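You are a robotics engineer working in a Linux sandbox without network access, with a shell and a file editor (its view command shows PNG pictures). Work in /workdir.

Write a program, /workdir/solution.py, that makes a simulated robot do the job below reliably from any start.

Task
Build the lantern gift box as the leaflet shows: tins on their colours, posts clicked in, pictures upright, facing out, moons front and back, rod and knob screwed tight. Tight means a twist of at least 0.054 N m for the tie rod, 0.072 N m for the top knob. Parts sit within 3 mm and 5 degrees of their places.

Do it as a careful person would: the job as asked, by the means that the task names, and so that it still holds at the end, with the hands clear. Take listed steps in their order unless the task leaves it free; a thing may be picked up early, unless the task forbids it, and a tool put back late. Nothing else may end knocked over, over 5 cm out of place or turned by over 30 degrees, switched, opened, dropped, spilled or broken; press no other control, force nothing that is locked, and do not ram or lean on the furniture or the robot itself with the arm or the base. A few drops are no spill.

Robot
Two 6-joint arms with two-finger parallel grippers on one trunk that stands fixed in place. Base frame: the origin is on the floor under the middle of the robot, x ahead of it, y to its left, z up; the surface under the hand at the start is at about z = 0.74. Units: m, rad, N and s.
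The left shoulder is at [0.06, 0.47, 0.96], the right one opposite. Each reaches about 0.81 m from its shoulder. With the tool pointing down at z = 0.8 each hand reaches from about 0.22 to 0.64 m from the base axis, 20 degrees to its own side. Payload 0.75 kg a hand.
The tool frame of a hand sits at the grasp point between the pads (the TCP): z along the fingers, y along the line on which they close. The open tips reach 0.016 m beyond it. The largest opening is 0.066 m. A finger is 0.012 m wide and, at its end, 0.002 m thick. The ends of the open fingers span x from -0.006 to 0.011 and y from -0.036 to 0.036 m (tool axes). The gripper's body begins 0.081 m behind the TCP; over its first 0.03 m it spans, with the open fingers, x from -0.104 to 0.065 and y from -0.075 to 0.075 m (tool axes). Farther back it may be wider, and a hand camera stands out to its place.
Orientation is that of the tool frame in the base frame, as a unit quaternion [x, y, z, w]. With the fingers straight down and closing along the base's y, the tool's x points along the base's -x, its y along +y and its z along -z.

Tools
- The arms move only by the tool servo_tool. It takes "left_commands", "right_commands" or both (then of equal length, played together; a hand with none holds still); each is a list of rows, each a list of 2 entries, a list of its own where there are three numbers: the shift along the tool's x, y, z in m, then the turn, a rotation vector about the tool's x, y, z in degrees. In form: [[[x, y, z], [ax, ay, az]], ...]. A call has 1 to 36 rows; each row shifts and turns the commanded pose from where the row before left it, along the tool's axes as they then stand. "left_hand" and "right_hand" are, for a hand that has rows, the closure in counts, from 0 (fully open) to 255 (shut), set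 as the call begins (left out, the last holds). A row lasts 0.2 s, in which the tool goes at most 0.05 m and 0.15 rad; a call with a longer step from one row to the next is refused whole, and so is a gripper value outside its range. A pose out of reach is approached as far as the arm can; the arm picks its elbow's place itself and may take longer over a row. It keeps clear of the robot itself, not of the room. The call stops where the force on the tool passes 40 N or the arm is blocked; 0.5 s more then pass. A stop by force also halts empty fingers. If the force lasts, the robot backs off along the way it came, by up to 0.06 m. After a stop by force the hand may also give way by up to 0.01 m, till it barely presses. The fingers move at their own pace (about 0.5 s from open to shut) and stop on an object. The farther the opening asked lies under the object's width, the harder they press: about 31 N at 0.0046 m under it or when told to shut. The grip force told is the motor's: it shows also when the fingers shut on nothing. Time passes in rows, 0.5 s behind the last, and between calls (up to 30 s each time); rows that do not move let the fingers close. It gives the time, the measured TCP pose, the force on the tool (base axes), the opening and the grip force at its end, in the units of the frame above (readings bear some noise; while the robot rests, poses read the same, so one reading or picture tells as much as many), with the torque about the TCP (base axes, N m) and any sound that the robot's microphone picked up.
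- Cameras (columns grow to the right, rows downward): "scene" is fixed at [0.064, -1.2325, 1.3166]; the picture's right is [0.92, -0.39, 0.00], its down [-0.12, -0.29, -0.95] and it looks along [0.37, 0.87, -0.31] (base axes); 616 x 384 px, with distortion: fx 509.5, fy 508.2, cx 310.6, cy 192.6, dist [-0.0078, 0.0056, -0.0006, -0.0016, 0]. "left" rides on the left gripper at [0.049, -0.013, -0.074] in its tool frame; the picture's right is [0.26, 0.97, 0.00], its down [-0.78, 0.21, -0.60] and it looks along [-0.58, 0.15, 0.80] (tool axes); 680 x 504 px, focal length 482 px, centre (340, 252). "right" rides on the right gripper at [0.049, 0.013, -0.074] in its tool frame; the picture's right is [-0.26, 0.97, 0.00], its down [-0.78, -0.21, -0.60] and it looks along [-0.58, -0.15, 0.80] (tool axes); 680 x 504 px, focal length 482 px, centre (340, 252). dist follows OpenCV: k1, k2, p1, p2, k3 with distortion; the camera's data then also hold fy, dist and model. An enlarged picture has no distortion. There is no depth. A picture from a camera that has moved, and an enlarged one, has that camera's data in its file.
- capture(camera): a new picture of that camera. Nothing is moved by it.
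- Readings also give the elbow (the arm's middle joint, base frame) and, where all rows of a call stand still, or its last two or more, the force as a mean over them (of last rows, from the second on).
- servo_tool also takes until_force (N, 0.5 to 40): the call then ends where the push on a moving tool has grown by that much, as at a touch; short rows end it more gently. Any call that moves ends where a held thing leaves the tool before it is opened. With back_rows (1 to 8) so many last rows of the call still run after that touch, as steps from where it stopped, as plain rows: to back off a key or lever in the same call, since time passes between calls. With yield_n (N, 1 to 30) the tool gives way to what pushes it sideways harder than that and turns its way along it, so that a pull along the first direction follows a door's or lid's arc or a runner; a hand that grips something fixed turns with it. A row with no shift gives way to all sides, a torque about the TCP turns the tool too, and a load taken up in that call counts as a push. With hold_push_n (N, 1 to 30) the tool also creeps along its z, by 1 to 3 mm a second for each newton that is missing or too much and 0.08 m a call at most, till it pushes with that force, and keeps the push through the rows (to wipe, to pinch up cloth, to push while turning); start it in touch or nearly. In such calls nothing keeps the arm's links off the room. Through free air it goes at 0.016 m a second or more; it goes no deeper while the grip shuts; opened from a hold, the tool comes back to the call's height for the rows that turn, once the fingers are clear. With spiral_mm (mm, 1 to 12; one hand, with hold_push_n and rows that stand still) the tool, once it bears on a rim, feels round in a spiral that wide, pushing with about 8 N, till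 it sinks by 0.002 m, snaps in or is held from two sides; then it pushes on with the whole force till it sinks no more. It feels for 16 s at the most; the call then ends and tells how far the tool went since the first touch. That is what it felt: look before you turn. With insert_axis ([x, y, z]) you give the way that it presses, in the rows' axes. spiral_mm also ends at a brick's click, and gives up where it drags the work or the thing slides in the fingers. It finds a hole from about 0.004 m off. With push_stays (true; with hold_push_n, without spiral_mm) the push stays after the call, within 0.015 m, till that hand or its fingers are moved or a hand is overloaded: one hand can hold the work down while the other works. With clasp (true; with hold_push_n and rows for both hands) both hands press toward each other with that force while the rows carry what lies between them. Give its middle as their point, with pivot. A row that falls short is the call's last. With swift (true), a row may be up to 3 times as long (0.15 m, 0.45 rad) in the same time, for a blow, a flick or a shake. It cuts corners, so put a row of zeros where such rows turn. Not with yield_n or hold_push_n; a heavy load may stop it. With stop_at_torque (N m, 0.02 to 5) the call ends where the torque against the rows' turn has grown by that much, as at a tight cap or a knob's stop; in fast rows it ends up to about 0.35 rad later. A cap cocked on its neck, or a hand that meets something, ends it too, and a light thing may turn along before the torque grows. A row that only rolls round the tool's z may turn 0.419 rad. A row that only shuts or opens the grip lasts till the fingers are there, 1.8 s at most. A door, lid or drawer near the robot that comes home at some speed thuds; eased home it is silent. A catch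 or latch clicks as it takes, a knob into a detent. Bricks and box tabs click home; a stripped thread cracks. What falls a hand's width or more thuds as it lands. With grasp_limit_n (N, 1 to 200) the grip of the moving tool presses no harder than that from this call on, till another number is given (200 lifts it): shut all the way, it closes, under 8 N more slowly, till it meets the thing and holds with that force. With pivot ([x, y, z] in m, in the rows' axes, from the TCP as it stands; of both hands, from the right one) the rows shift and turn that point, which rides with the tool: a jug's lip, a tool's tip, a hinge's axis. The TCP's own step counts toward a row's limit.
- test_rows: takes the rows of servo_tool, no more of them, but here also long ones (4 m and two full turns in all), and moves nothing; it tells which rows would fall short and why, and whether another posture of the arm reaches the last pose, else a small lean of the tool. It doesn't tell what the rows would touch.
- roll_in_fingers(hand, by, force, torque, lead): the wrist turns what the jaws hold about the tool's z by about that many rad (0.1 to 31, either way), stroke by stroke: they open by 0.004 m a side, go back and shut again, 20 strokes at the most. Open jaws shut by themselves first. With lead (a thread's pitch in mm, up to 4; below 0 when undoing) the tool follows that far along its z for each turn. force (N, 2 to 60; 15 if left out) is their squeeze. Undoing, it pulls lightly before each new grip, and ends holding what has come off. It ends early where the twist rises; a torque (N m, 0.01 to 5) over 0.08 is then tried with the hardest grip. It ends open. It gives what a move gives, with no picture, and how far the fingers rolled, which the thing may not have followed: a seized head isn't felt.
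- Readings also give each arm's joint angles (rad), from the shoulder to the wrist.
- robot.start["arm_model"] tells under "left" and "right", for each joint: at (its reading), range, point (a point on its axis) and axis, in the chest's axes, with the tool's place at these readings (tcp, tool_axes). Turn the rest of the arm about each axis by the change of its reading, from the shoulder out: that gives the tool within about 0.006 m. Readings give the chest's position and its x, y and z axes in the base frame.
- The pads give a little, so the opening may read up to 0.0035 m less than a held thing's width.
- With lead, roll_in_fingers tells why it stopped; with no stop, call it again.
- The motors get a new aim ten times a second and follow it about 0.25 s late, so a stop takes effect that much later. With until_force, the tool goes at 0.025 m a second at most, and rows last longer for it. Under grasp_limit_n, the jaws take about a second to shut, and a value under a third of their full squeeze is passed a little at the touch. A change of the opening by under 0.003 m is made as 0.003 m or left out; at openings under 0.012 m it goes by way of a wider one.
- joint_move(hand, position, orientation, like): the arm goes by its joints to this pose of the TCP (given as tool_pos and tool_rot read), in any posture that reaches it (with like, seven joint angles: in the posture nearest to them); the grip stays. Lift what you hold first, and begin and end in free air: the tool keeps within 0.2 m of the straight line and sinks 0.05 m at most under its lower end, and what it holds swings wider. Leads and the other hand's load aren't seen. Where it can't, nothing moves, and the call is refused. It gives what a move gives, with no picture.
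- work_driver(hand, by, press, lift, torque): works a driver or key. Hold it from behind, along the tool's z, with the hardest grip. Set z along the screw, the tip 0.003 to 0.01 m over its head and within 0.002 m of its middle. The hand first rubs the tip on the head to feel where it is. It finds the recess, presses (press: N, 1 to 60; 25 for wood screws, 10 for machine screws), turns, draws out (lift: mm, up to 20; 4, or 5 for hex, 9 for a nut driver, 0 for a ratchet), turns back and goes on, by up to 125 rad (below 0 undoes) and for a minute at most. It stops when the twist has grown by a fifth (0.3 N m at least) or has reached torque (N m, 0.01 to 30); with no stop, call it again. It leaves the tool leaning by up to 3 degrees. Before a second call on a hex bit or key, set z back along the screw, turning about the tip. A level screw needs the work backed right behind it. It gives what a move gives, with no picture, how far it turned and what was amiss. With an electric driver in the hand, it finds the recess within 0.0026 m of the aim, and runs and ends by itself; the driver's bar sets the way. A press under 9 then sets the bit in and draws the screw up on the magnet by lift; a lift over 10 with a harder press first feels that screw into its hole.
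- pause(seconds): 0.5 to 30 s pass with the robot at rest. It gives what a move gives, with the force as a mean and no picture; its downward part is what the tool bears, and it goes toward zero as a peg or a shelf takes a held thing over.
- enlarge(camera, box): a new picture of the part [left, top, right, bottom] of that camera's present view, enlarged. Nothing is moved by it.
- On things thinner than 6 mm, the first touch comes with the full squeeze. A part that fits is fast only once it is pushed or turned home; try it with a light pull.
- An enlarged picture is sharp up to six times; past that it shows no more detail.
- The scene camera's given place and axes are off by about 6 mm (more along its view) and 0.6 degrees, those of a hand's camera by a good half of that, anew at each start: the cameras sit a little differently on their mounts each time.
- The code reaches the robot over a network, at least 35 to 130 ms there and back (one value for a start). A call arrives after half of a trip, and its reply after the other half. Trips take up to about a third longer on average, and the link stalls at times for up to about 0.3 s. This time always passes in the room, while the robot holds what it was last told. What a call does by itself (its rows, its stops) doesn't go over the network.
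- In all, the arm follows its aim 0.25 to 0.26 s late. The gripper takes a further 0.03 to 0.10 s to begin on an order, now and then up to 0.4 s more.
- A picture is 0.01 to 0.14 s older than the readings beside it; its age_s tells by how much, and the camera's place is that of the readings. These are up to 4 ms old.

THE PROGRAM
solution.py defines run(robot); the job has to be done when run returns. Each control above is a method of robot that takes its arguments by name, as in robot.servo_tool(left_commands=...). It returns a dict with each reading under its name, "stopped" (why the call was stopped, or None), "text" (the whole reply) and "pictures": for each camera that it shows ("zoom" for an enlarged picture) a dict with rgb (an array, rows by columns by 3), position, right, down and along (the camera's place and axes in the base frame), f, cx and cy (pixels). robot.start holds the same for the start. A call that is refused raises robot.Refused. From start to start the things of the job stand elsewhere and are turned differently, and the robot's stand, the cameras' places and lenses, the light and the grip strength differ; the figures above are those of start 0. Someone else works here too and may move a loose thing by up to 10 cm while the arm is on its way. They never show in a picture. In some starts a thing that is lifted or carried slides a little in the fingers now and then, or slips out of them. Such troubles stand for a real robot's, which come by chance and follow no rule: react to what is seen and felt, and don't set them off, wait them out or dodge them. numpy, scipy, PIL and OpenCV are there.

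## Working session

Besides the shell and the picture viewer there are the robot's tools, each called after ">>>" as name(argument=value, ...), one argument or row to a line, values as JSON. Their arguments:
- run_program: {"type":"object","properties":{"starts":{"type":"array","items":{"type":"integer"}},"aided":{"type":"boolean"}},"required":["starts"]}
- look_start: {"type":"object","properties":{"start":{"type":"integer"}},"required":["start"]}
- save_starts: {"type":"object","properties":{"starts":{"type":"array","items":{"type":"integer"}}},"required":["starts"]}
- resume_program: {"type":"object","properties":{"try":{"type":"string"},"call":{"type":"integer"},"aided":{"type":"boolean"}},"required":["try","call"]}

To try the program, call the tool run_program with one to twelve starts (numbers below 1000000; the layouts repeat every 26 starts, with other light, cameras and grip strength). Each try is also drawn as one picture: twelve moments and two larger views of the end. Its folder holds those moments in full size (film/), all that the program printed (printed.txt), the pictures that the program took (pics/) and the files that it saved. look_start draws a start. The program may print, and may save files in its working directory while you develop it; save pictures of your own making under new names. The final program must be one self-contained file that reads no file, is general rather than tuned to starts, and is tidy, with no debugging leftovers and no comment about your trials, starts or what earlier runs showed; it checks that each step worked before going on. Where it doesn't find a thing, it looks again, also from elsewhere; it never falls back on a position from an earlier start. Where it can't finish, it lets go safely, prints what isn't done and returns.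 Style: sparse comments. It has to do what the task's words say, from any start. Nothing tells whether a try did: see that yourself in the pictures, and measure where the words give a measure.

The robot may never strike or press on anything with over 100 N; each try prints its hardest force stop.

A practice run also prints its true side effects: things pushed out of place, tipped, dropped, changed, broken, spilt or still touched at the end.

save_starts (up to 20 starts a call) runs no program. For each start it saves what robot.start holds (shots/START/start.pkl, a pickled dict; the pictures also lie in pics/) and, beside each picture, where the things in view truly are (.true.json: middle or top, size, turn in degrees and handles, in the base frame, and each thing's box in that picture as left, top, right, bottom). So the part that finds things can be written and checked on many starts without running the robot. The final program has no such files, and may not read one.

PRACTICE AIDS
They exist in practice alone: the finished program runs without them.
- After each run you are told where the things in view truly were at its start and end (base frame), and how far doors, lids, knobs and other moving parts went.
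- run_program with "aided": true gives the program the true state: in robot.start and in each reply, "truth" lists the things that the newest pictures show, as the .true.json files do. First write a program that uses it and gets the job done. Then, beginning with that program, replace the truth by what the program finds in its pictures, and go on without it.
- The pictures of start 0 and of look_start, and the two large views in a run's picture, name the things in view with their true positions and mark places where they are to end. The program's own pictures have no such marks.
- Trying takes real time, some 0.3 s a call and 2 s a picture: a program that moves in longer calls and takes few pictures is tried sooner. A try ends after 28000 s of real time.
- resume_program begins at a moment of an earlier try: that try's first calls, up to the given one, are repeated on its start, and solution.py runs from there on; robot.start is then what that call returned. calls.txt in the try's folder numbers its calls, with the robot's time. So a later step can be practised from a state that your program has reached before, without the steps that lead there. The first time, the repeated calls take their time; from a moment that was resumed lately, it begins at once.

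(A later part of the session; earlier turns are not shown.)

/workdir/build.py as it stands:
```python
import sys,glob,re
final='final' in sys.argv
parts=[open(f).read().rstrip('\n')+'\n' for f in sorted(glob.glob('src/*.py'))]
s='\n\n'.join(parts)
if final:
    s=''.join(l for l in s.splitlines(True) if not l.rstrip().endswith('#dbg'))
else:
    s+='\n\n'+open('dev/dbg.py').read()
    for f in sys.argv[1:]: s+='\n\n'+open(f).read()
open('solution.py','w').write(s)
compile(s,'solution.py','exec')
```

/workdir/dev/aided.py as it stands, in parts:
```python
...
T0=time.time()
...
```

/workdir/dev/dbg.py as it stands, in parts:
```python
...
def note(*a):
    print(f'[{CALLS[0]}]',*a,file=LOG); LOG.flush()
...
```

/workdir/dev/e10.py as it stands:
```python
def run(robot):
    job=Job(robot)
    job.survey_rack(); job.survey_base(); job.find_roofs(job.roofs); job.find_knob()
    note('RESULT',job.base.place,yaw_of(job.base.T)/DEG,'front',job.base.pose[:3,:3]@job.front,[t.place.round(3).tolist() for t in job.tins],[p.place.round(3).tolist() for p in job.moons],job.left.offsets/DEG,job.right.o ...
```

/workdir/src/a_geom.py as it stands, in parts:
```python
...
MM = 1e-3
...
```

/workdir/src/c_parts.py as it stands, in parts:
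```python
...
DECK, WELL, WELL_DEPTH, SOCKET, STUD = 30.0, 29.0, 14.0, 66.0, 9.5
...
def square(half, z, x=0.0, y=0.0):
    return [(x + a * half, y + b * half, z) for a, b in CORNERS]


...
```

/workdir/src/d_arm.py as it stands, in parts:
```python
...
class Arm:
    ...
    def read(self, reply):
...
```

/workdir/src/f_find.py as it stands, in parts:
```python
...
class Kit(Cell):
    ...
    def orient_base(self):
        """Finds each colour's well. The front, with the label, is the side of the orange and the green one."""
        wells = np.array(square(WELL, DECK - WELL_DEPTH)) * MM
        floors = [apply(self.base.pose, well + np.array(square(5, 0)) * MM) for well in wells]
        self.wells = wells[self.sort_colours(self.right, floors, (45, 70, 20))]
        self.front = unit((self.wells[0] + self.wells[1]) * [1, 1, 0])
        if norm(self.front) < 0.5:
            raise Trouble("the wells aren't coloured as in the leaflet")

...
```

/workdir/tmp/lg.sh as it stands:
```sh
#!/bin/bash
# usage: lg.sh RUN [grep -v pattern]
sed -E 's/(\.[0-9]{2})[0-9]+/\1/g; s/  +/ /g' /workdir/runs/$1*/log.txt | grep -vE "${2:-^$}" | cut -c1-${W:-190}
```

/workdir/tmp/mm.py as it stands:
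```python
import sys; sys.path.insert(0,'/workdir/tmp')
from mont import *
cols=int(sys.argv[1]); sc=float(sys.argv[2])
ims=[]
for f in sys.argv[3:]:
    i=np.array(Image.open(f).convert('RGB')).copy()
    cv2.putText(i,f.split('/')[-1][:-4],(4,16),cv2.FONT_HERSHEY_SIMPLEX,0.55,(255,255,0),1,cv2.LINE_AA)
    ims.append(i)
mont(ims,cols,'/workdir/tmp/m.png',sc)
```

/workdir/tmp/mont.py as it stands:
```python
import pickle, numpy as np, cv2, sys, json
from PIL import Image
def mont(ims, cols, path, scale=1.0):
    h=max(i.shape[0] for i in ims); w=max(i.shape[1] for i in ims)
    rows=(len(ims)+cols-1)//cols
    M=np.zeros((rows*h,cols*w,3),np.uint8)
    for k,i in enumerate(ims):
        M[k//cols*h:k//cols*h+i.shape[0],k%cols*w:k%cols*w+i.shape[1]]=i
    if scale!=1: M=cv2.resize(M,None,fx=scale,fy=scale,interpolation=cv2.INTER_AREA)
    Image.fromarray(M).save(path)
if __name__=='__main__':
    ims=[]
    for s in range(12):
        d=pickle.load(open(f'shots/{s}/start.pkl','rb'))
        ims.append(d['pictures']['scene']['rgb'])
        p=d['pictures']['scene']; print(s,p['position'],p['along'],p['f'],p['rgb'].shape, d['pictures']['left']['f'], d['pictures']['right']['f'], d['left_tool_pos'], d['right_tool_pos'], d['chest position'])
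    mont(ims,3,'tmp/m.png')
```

>>> run_program(
  starts=[1,2,7,12,22],
)

```text
start 1: the program crashed; ended at 55 s after 31 calls; force stops 0; side effects: none; picture: runs/039_start1/film.png
truly, at the start (base frame, m): lantern base middle [0.52, -0.028, 0.76], turned -99.0 degrees; tea tin middle [0.462, 0.219, 0.799], turned -88.0 degrees; tea tin middle [0.457, 0.355, 0.799], turned -88.0 degrees; tea tin middle [0.465, 0.151, 0.799], turned -88.0 degrees; tea tin middle [0.46, 0.287, 0.799], turned -88.0 degrees; moon panel middle [0.613, 0.327, 0.815], turned -88.0 degrees; blossom panel middle [0.619, 0.192, 0.815], turned -88.0 degrees; moon panel middle [0.676, 0.33, 0.815], turned -88.0 degrees; blossom panel middle [0.681, 0.194, 0.815], turned -88.0 degrees; large roof middle [0.624, -0.258, 0.775], turned -91.0 degrees; small roof middle [0.454, -0.204, 0.766], turned -7.0 degrees; corner post middle [0.534, 0.308, 0.825], turned -88.0 degrees; corner post middle [0.536, 0.256, 0.825], turned -88.0 degrees; corner post middle [0.538, 0.204, 0.825], turned -88.0 degrees; corner post middle [0.54, 0.152, 0.825], turned -88.0 degrees; tie rod middle [0.532, 0.36, 0.852], turned -88.0 degrees
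truly, at the end (base frame, m): lantern base middle [0.52, -0.028, 0.76], turned -99.0 degrees; tea tin middle [0.462, 0.219, 0.799], turned -88.0 degrees; tea tin middle [0.457, 0.355, 0.799], turned -88.0 degrees; tea tin middle [0.465, 0.151, 0.799], turned -88.0 degrees; tea tin middle [0.46, 0.287, 0.799], turned -88.0 degrees; moon panel middle [0.613, 0.327, 0.815], turned -88.0 degrees; blossom panel middle [0.619, 0.192, 0.815], turned -88.0 degrees; moon panel middle [0.676, 0.33, 0.815], turned -88.0 degrees; blossom panel middle [0.681, 0.194, 0.815], turned -88.0 degrees; large roof middle [0.624, -0.258, 0.775], turned -91.0 degrees; small roof middle [0.454, -0.204, 0.766], turned -7.0 degrees; corner post middle [0.534, 0.308, 0.825], turned -88.0 degrees; corner post middle [0.536, 0.256, 0.825], turned -88.0 degrees; corner post middle [0.538, 0.204, 0.825], turned -88.0 degrees; corner post middle [0.54, 0.152, 0.825], turned -88.0 degrees; tie rod middle [0.532, 0.36, 0.852], turned -88.0 degrees
Traceback (most recent call last):
  File "solution.py", line 1847, in run
    job.survey_rack(); job.survey_base(); job.find_roofs(job.roofs); job.find_knob()
                       ~~~~~~~~~~~~~~~^^
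  File "solution.py", line 1284, in survey_base
    self.orient_base()
    ~~~~~~~~~~~~~~~~^^
  File "solution.py", line 1295, in orient_base
    self.wells = wells[self.sort_colours(self.right, floors, (45, 70, 20))]
                       ~~~~~~~~~~~~~~~~~^^^^^^^^^^^^^^^^^^^^^^^^^^^^^^^^^^
  File "solution.py", line 1317, in sort_colours
    shares = self.tally(arm, COLOURS[:3], patches, azimuths)
  File "solution.py", line 1313, in tally
    raise Trouble("some colours can't be seen")
<run_path>.Trouble: some colours can't be seen

start 2: the program crashed; ended at 53 s after 31 calls; force stops 0; side effects: none; picture: runs/039_start2/film.png
truly, at the start (base frame, m): lantern base middle [0.49, -0.017, 0.76], turned 10.0 degrees; tea tin middle [0.464, 0.228, 0.799], turned -85.0 degrees; tea tin middle [0.452, 0.364, 0.799], turned -85.0 degrees; tea tin middle [0.471, 0.161, 0.799], turned -85.0 degrees; tea tin middle [0.458, 0.296, 0.799], turned -85.0 degrees; moon panel middle [0.609, 0.345, 0.815], turned -85.0 degrees; blossom panel middle [0.622, 0.209, 0.815], turned -85.0 degrees; moon panel middle [0.672, 0.351, 0.815], turned -85.0 degrees; blossom panel middle [0.684, 0.215, 0.815], turned -85.0 degrees; large roof middle [0.64, -0.245, 0.775], turned -90.0 degrees; small roof middle [0.448, -0.253, 0.766], turned 6.0 degrees; corner post middle [0.531, 0.321, 0.825], turned -85.0 degrees; corner post middle [0.536, 0.269, 0.825], turned -85.0 degrees; corner post middle [0.541, 0.218, 0.825], turned -85.0 degrees; corner post middle [0.546, 0.166, 0.825], turned -85.0 degrees; tie rod middle [0.526, 0.373, 0.852], turned -85.0 degrees
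truly, at the end (base frame, m): lantern base middle [0.49, -0.017, 0.76], turned 10.0 degrees; tea tin middle [0.464, 0.228, 0.799], turned -85.0 degrees; tea tin middle [0.452, 0.364, 0.799], turned -85.0 degrees; tea tin middle [0.471, 0.161, 0.799], turned -85.0 degrees; tea tin middle [0.458, 0.296, 0.799], turned -85.0 degrees; moon panel middle [0.609, 0.345, 0.815], turned -85.0 degrees; blossom panel middle [0.622, 0.209, 0.815], turned -85.0 degrees; moon panel middle [0.672, 0.351, 0.815], turned -85.0 degrees; blossom panel middle [0.684, 0.215, 0.815], turned -85.0 degrees; large roof middle [0.64, -0.245, 0.775], turned -90.0 degrees; small roof middle [0.448, -0.253, 0.766], turned 6.0 degrees; corner post middle [0.531, 0.321, 0.825], turned -85.0 degrees; corner post middle [0.536, 0.269, 0.825], turned -85.0 degrees; corner post middle [0.541, 0.218, 0.825], turned -85.0 degrees; corner post middle [0.546, 0.166, 0.825], turned -85.0 degrees; tie rod middle [0.526, 0.373, 0.852], turned -85.0 degrees
Traceback (most recent call last):
  File "solution.py", line 1847, in run
    job.survey_rack(); job.survey_base(); job.find_roofs(job.roofs); job.find_knob()
                       ~~~~~~~~~~~~~~~^^
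  File "solution.py", line 1284, in survey_base
    self.orient_base()
    ~~~~~~~~~~~~~~~~^^
  File "solution.py", line 1295, in orient_base
    self.wells = wells[self.sort_colours(self.right, floors, (45, 70, 20))]
                       ~~~~~~~~~~~~~~~~~^^^^^^^^^^^^^^^^^^^^^^^^^^^^^^^^^^
  File "solution.py", line 1317, in sort_colours
    shares = self.tally(arm, COLOURS[:3], patches, azimuths)
  File "solution.py", line 1313, in tally
    raise Trouble("some colours can't be seen")
<run_path>.Trouble: some colours can't be seen

start 7: the program crashed; ended at 58 s after 31 calls; force stops 0; side effects: none; picture: runs/039_start7/film.png
truly, at the start (base frame, m): lantern base middle [0.556, -0.121, 0.76], turned -3.0 degrees; tea tin middle [0.451, 0.116, 0.799], turned -87.0 degrees; tea tin middle [0.444, 0.252, 0.799], turned -87.0 degrees; tea tin middle [0.454, 0.048, 0.799], turned -87.0 degrees; tea tin middle [0.447, 0.184, 0.799], turned -87.0 degrees; moon panel middle [0.601, 0.225, 0.815], turned -87.0 degrees; blossom panel middle [0.607, 0.089, 0.815], turned -87.0 degrees; moon panel middle [0.663, 0.228, 0.815], turned -87.0 degrees; blossom panel middle [0.67, 0.092, 0.815], turned -87.0 degrees; large roof middle [0.624, -0.365, 0.775], turned -84.0 degrees; small roof middle [0.451, -0.34, 0.766], turned -84.0 degrees; corner post middle [0.521, 0.205, 0.825], turned -87.0 degrees; corner post middle [0.524, 0.153, 0.825], turned -87.0 degrees; corner post middle [0.526, 0.101, 0.825], turned -87.0 degrees; corner post middle [0.529, 0.049, 0.825], turned -87.0 degrees; tie rod middle [0.519, 0.257, 0.852], turned -87.0 degrees
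truly, at the end (base frame, m): lantern base middle [0.556, -0.121, 0.76], turned -3.0 degrees; tea tin middle [0.451, 0.116, 0.799], turned -87.0 degrees; tea tin middle [0.444, 0.252, 0.799], turned -87.0 degrees; tea tin middle [0.454, 0.048, 0.799], turned -87.0 degrees; tea tin middle [0.447, 0.184, 0.799], turned -87.0 degrees; moon panel middle [0.601, 0.225, 0.815], turned -87.0 degrees; blossom panel middle [0.607, 0.089, 0.815], turned -87.0 degrees; moon panel middle [0.663, 0.228, 0.815], turned -87.0 degrees; blossom panel middle [0.67, 0.092, 0.815], turned -87.0 degrees; large roof middle [0.624, -0.365, 0.775], turned -84.0 degrees; small roof middle [0.451, -0.34, 0.766], turned -84.0 degrees; corner post middle [0.521, 0.205, 0.825], turned -87.0 degrees; corner post middle [0.524, 0.153, 0.825], turned -87.0 degrees; corner post middle [0.526, 0.101, 0.825], turned -87.0 degrees; corner post middle [0.529, 0.049, 0.825], turned -87.0 degrees; tie rod middle [0.519, 0.257, 0.852], turned -87.0 degrees
Traceback (most recent call last):
  File "solution.py", line 1847, in run
    job.survey_rack(); job.survey_base(); job.find_roofs(job.roofs); job.find_knob()
                       ~~~~~~~~~~~~~~~^^
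  File "solution.py", line 1284, in survey_base
    self.orient_base()
    ~~~~~~~~~~~~~~~~^^
  File "solution.py", line 1295, in orient_base
    self.wells = wells[self.sort_colours(self.right, floors, (45, 70, 20))]
                       ~~~~~~~~~~~~~~~~~^^^^^^^^^^^^^^^^^^^^^^^^^^^^^^^^^^
  File "solution.py", line 1317, in sort_colours
    shares = self.tally(arm, COLOURS[:3], patches, azimuths)
  File "solution.py", line 1313, in tally
    raise Trouble("some colours can't be seen")
<run_path>.Trouble: some colours can't be seen

start 12: the program crashed; ended at 58 s after 31 calls; force stops 0; side effects: none; picture: runs/039_start12/film.png
truly, at the start (base frame, m): lantern base middle [0.492, -0.101, 0.76], turned -102.0 degrees; tea tin middle [0.468, 0.124, 0.799], turned -87.0 degrees; tea tin middle [0.462, 0.26, 0.799], turned -87.0 degrees; tea tin middle [0.471, 0.056, 0.799], turned -87.0 degrees; tea tin middle [0.465, 0.192, 0.799], turned -87.0 degrees; moon panel middle [0.619, 0.232, 0.815], turned -87.0 degrees; blossom panel middle [0.625, 0.097, 0.815], turned -87.0 degrees; moon panel middle [0.681, 0.235, 0.815], turned -87.0 degrees; blossom panel middle [0.687, 0.099, 0.815], turned -87.0 degrees; large roof middle [0.593, -0.395, 0.775], turned 89.0 degrees; small roof middle [0.426, -0.298, 0.766], turned 99.0 degrees; corner post middle [0.539, 0.213, 0.825], turned -87.0 degrees; corner post middle [0.542, 0.161, 0.825], turned -87.0 degrees; corner post middle [0.544, 0.109, 0.825], turned -87.0 degrees; corner post middle [0.546, 0.057, 0.825], turned -87.0 degrees; tie rod middle [0.537, 0.265, 0.852], turned -87.0 degrees
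truly, at the end (base frame, m): lantern base middle [0.492, -0.101, 0.76], turned -102.0 degrees; tea tin middle [0.468, 0.124, 0.799], turned -87.0 degrees; tea tin middle [0.462, 0.26, 0.799], turned -87.0 degrees; tea tin middle [0.471, 0.056, 0.799], turned -87.0 degrees; tea tin middle [0.465, 0.192, 0.799], turned -87.0 degrees; moon panel middle [0.619, 0.232, 0.815], turned -87.0 degrees; blossom panel middle [0.625, 0.097, 0.815], turned -87.0 degrees; moon panel middle [0.681, 0.235, 0.815], turned -87.0 degrees; blossom panel middle [0.687, 0.099, 0.815], turned -87.0 degrees; large roof middle [0.593, -0.395, 0.775], turned 89.0 degrees; small roof middle [0.426, -0.298, 0.766], turned 99.0 degrees; corner post middle [0.539, 0.213, 0.825], turned -87.0 degrees; corner post middle [0.542, 0.161, 0.825], turned -87.0 degrees; corner post middle [0.544, 0.109, 0.825], turned -87.0 degrees; corner post middle [0.546, 0.057, 0.825], turned -87.0 degrees; tie rod middle [0.537, 0.265, 0.852], turned -87.0 degrees
Traceback (most recent call last):
  File "solution.py", line 1847, in run
    job.survey_rack(); job.survey_base(); job.find_roofs(job.roofs); job.find_knob()
                       ~~~~~~~~~~~~~~~^^
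  File "solution.py", line 1284, in survey_base
    self.orient_base()
    ~~~~~~~~~~~~~~~~^^
  File "solution.py", line 1295, in orient_base
    self.wells = wells[self.sort_colours(self.right, floors, (45, 70, 20))]
                       ~~~~~~~~~~~~~~~~~^^^^^^^^^^^^^^^^^^^^^^^^^^^^^^^^^^
  File "solution.py", line 1317, in sort_colours
    shares = self.tally(arm, COLOURS[:3], patches, azimuths)
  File "solution.py", line 1313, in tally
    raise Trouble("some colours can't be seen")
<run_path>.Trouble: some colours can't be seen

start 22: the program crashed; ended at 53 s after 31 calls; force stops 0; side effects: none; picture: runs/039_start22/film.png
truly, at the start (base frame, m): lantern base middle [0.572, -0.053, 0.76], turned -93.0 degrees; tea tin middle [0.472, 0.164, 0.799], turned -90.0 degrees; tea tin middle [0.473, 0.3, 0.799], turned -90.0 degrees; tea tin middle [0.471, 0.096, 0.799], turned -90.0 degrees; tea tin middle [0.472, 0.232, 0.799], turned -90.0 degrees; moon panel middle [0.628, 0.265, 0.815], turned -90.0 degrees; blossom panel middle [0.627, 0.129, 0.815], turned -90.0 degrees; moon panel middle [0.69, 0.265, 0.815], turned -90.0 degrees; blossom panel middle [0.69, 0.129, 0.815], turned -90.0 degrees; large roof middle [0.622, -0.364, 0.775], turned -12.0 degrees; small roof middle [0.431, -0.3, 0.766], turned -97.0 degrees; corner post middle [0.548, 0.25, 0.825], turned -90.0 degrees; corner post middle [0.547, 0.198, 0.825], turned -90.0 degrees; corner post middle [0.547, 0.146, 0.825], turned -90.0 degrees; corner post middle [0.546, 0.094, 0.825], turned -90.0 degrees; tie rod middle [0.548, 0.302, 0.852], turned -90.0 degrees
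truly, at the end (base frame, m): lantern base middle [0.572, -0.053, 0.76], turned -93.0 degrees; tea tin middle [0.472, 0.164, 0.799], turned -90.0 degrees; tea tin middle [0.473, 0.3, 0.799], turned -90.0 degrees; tea tin middle [0.471, 0.096, 0.799], turned -90.0 degrees; tea tin middle [0.472, 0.232, 0.799], turned -90.0 degrees; moon panel middle [0.628, 0.265, 0.815], turned -90.0 degrees; blossom panel middle [0.627, 0.129, 0.815], turned -90.0 degrees; moon panel middle [0.69, 0.265, 0.815], turned -90.0 degrees; blossom panel middle [0.69, 0.129, 0.815], turned -90.0 degrees; large roof middle [0.622, -0.364, 0.775], turned -12.0 degrees; small roof middle [0.431, -0.3, 0.766], turned -97.0 degrees; corner post middle [0.548, 0.25, 0.825], turned -90.0 degrees; corner post middle [0.547, 0.198, 0.825], turned -90.0 degrees; corner post middle [0.547, 0.146, 0.825], turned -90.0 degrees; corner post middle [0.546, 0.094, 0.825], turned -90.0 degrees; tie rod middle [0.548, 0.302, 0.852], turned -90.0 degrees
Traceback (most recent call last):
  File "solution.py", line 1847, in run
    job.survey_rack(); job.survey_base(); job.find_roofs(job.roofs); job.find_knob()
                       ~~~~~~~~~~~~~~~^^
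  File "solution.py", line 1284, in survey_base
    self.orient_base()
    ~~~~~~~~~~~~~~~~^^
  File "solution.py", line 1295, in orient_base
    self.wells = wells[self.sort_colours(self.right, floors, (45, 70, 20))]
                       ~~~~~~~~~~~~~~~~~^^^^^^^^^^^^^^^^^^^^^^^^^^^^^^^^^^
  File "solution.py", line 1317, in sort_colours
    shares = self.tally(arm, COLOURS[:3], patches, azimuths)
  File "solution.py", line 1313, in tally
    raise Trouble("some colours can't be seen")
<run_path>.Trouble: some colours can't be seen
```

```bash
cd /workdir && python - <<'E'
def sub(f,a,b,n=1):
    s=open(f).read(); assert s.count(a)>=1,(f,a); open(f,'w').write(s.replace(a,b,n))
sub('src/f_find.py','well + np.array(square(5, 0)) * MM)','well + np.array(square(3, WELL_DEPTH + 0.5)) * MM)')
open('dev/dbg.py','a').write('''
def guarded(f):
    def run(robot):
        import traceback
        try: f(robot)
        except Exception: note('CRASH',traceback.format_exc()); print(traceback.format_exc().splitlines()[-1])
        note('END real',round(time.time()-T0))
        pickle.dump(TRACE,open('trace.pkl','wb'))
    return run
''')
s=open('dev/e10.py').read(); open('dev/e10.py','w').write('@guarded\n'+s)
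E
for s in 1 2 7 12 22; do tmp/lg.sh 039_start$s/ 'viewpoint|^ \[' | sed -E 's/ \[[^]]*\]$//' | awk '{printf "%s | ", $0} END{print ""}' | sed -E 's/\[[0-9]+\] //g; s/sight (left|right) //g'| cut -c1-900; done; python build.py dev/aided.py dev/e10.py
```

```text
sed: can't read /workdir/runs/039_start1/*/log.txt: No such file or directory
sed: can't read /workdir/runs/039_start2/*/log.txt: No such file or directory
sed: can't read /workdir/runs/039_start7/*/log.txt: No such file or directory
sed: can't read /workdir/runs/039_start12/*/log.txt: No such file or directory
sed: can't read /workdir/runs/039_start22/*/log.txt: No such file or directory
```

>>> run_program(
  starts=[1,12],
)

```text
start 1: the program ran to its end; ended at 67 s after 37 calls; force stops 0; side effects: none; picture: runs/040_start1/film.png
truly, at the start (base frame, m): lantern base middle [0.52, -0.028, 0.76], turned -99.0 degrees; tea tin middle [0.462, 0.219, 0.799], turned -88.0 degrees; tea tin middle [0.457, 0.355, 0.799], turned -88.0 degrees; tea tin middle [0.465, 0.151, 0.799], turned -88.0 degrees; tea tin middle [0.46, 0.287, 0.799], turned -88.0 degrees; moon panel middle [0.613, 0.327, 0.815], turned -88.0 degrees; blossom panel middle [0.619, 0.192, 0.815], turned -88.0 degrees; moon panel middle [0.676, 0.33, 0.815], turned -88.0 degrees; blossom panel middle [0.681, 0.194, 0.815], turned -88.0 degrees; large roof middle [0.624, -0.258, 0.775], turned -91.0 degrees; small roof middle [0.454, -0.204, 0.766], turned -7.0 degrees; corner post middle [0.534, 0.308, 0.825], turned -88.0 degrees; corner post middle [0.536, 0.256, 0.825], turned -88.0 degrees; corner post middle [0.538, 0.204, 0.825], turned -88.0 degrees; corner post middle [0.54, 0.152, 0.825], turned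 -88.0 degrees; tie rod middle [0.532, 0.36, 0.852], turned -88.0 degrees
truly, at the end (base frame, m): lantern base middle [0.52, -0.028, 0.76], turned -99.0 degrees; tea tin middle [0.462, 0.219, 0.799], turned -88.0 degrees; tea tin middle [0.457, 0.355, 0.799], turned -88.0 degrees; tea tin middle [0.465, 0.151, 0.799], turned -88.0 degrees; tea tin middle [0.46, 0.287, 0.799], turned -88.0 degrees; moon panel middle [0.613, 0.327, 0.815], turned -88.0 degrees; blossom panel middle [0.619, 0.192, 0.815], turned -88.0 degrees; moon panel middle [0.676, 0.33, 0.815], turned -88.0 degrees; blossom panel middle [0.681, 0.194, 0.815], turned -88.0 degrees; large roof middle [0.624, -0.258, 0.775], turned -91.0 degrees; small roof middle [0.454, -0.204, 0.766], turned -7.0 degrees; corner post middle [0.534, 0.308, 0.825], turned -88.0 degrees; corner post middle [0.536, 0.256, 0.825], turned -88.0 degrees; corner post middle [0.538, 0.204, 0.825], turned -88.0 degrees; corner post middle [0.54, 0.152, 0.825], turned -88.0 degrees; tie rod middle [0.532, 0.36, 0.852], turned -88.0 degrees

start 12: the program ran to its end; ended at 69 s after 37 calls; force stops 0; side effects: none; picture: runs/040_start12/film.png
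truly, at the start (base frame, m): lantern base middle [0.492, -0.101, 0.76], turned -102.0 degrees; tea tin middle [0.468, 0.124, 0.799], turned -87.0 degrees; tea tin middle [0.462, 0.26, 0.799], turned -87.0 degrees; tea tin middle [0.471, 0.056, 0.799], turned -87.0 degrees; tea tin middle [0.465, 0.192, 0.799], turned -87.0 degrees; moon panel middle [0.619, 0.232, 0.815], turned -87.0 degrees; blossom panel middle [0.625, 0.097, 0.815], turned -87.0 degrees; moon panel middle [0.681, 0.235, 0.815], turned -87.0 degrees; blossom panel middle [0.687, 0.099, 0.815], turned -87.0 degrees; large roof middle [0.593, -0.395, 0.775], turned 89.0 degrees; small roof middle [0.426, -0.298, 0.766], turned 99.0 degrees; corner post middle [0.539, 0.213, 0.825], turned -87.0 degrees; corner post middle [0.542, 0.161, 0.825], turned -87.0 degrees; corner post middle [0.544, 0.109, 0.825], turned -87.0 degrees; corner post middle [0.546, 0.057, 0.825], turned -87.0 degrees; tie rod middle [0.537, 0.265, 0.852], turned -87.0 degrees
truly, at the end (base frame, m): lantern base middle [0.492, -0.101, 0.76], turned -102.0 degrees; tea tin middle [0.468, 0.124, 0.799], turned -87.0 degrees; tea tin middle [0.462, 0.26, 0.799], turned -87.0 degrees; tea tin middle [0.471, 0.056, 0.799], turned -87.0 degrees; tea tin middle [0.465, 0.192, 0.799], turned -87.0 degrees; moon panel middle [0.619, 0.232, 0.815], turned -87.0 degrees; blossom panel middle [0.625, 0.097, 0.815], turned -87.0 degrees; moon panel middle [0.681, 0.235, 0.815], turned -87.0 degrees; blossom panel middle [0.687, 0.099, 0.815], turned -87.0 degrees; large roof middle [0.593, -0.395, 0.775], turned 89.0 degrees; small roof middle [0.426, -0.298, 0.766], turned 99.0 degrees; corner post middle [0.539, 0.213, 0.825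], turned -87.0 degrees; corner post middle [0.542, 0.161, 0.825], turned -87.0 degrees; corner post middle [0.544, 0.109, 0.825], turned -87.0 degrees; corner post middle [0.546, 0.057, 0.825], turned -87.0 degrees; tie rod middle [0.537, 0.265, 0.852], turned -87.0 degrees
```

```bash
cd /workdir && cat > tmp/lg.sh <<'E'
#!/bin/bash
# usage: lg.sh RUN [grep -v pattern]   (RUN: 040 or 040_start1)
f=/workdir/runs/$1/log.txt; [ -f $f ] || f=$(ls /workdir/runs/$1*/log.txt | head -1)
sed -E 's/(\.[0-9]{3})[0-9]+/\1/g; s/  +/ /g' $f | grep -vE "${2:-^$}" | cut -c1-${W:-170}
E
for s in 1 12; do W=400 tmp/lg.sh 040_start$s 'viewpoint|^ \[|mount' | sed -E 's/(sight.*) \[[^]]*\]$/\1/'; done; python tmp/mm.py 4 0.5 runs/040_start1/s*roof.jpg runs/040_start1/s*knob.jpg runs/040_start12/s*knob.jpg
```

```text
[3] candidate rack 0.5 [0.53 0.26 0.74] 3
[3] sight left rack 1002 0.82
[5] sight left rack 952 0.69
[7] sight left rack 1084 0.69
[9] sight left rack 1219 0.79
[11] sight left rack 1161 0.8
[12] tally ('orange', 'green', 'purple') [[0.0, 0.0, 0.0, 1.0], [0.0, 0.5, 0.0, 0.0], [0.0, 0.0, 1.0, 0.0]] [3. 4. 4. 4.]
[13] tally ['blue'] [[0.0, 1.0, 0.0, 0.94]] [14. 8. 12. 6.]
[16] candidate base 0.78 [ 0.49 -0.02 0.74] 80
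[16] sight right base 596 0.96
[18] sight right base 638 1.0
[20] sight right base 595 0.99
[22] sight right base 697 0.99
[24] sight right base 658 0.99
[25] tally ('orange', 'green', 'purple') [[0.0, 1.0, 0.0, 0.0], [1.0, 0.0, 0.0, 0.0], [0.0, 0.0, 0.0, 1.0]] [4. 4. 4. 4.]
[29] candidate large roof 0.81 [ 0.64 -0.28 0.75] 85
[29] roof large roof (481, 0.952) [ 0.64 -0.28 0.75] 87.595 [0.17 0.12]
[29] candidate small roof 0.7 [ 0.47 -0.22 0.75] 80
[29] roof small roof (345, 0.821) [ 0.47 -0.22 0.75] 81.695 [ 0.18 -0.04]
[33] candidate knob 0.94 [ 0.48 -0.34 0.74] 0
[37] candidate knob 0.92 [ 0.47 -0.34 0.74] 0
[37] knob 168 0.852 [ 0.47 -0.34 0.77] [-0.01 -0. 1. ] [168, 70, 66, 45, 45, 45, 42, 41, 40, 38, 34, 30, 29]
[37] RESULT [ 0.54 -0.04 0.74] 79.643 front [-0.98 0.18 -0. ] [[0.451, 0.35, 0.756], [0.455, 0.214, 0.756], [0.453, 0.282, 0.756], [0.457, 0.146, 0.756]] [[0.667, 0.323, 0.75], [0.607, 0.321, 0.75]] [ 0.05 -0.02 0.36 1.54 0.88 -2.13] [-0.05 0.49 -0.43 -4.43 -1.3 1.1 ] [ 3.48 1.01 0.4 11.2 1.93 0.92 1.56 1.07 0.78 1.74]
[37] END real 35
[3] candidate rack 0.69 [0.54 0.18 0.74] -3
[3] sight left rack 1110 0.79
[5] sight left rack 1019 0.69
[7] sight left rack 1019 0.64
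[9] sight left rack 1237 0.8
[11] sight left rack 1162 0.81
[12] tally ('orange', 'green', 'purple') [[0.0, 0.0, 0.0, 1.0], [0.0, 0.5, 0.0, 0.0], [0.0, 0.0, 1.0, 0.0]] [4. 4. 4. 4.]
[13] tally ['blue'] [[0.0, 1.0, 0.0, 1.0]] [15. 8. 12. 6.]
[16] candidate base 0.79 [ 0.51 -0.11 0.74] 80
[16] sight right base 506 0.94
[18] sight right base 614 0.98
[20] sight right base 611 0.98
[22] sight right base 635 0.97
[24] sight right base 626 0.95
[25] tally ('orange', 'green', 'purple') [[0.0, 1.0, 0.0, 0.0], [1.0, 0.0, 0.0, 0.0], [0.0, 0.0, 0.0, 1.0]] [4. 4. 4. 4.]
[29] candidate large roof 0.7 [ 0.6 -0.38 0.75] 0
[29] roof large roof (459, 0.916) [ 0.59 -0.38 0.75] -0.074 [-0.07 0.16]
[29] candidate small roof 0.96 [ 0.42 -0.29 0.75] 10
[29] roof small roof (465, 0.846) [ 0.42 -0.29 0.75] 9.821 [-0.12 0.15]
[33] candidate knob 0.87 [ 0.44 -0.38 0.76] 0
[37] candidate knob 0.9 [ 0.44 -0.39 0.76] 0
[37] knob 130 0.687 [ 0.46 -0.38 0.76] [ 0.89 0.45 -0.03] [130, 83, 66, 60, 49, 48, 46, 40, 39, 36, 36, 35, 35]
[37] RESULT [ 0.49 -0.09 0.74] 79.296 front [-0.98 0.19 0. ] [[0.466, 0.251, 0.757], [0.469, 0.115, 0.757], [0.468, 0.183, 0.757], [0.471, 0.047, 0.757]] [[0.622, 0.221, 0.751], [0.682, 0.222, 0.751]] [ 0.15 0.04 0.06 2.86 -2.4 -0.65] [ 0.23 0.34 -0.49 3.32 0.07 0.93] [ 4.8 1.65 2.45 13.5 3.02 10.7 2.37 2. 1.45 7.78]
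[37] END real 35
```

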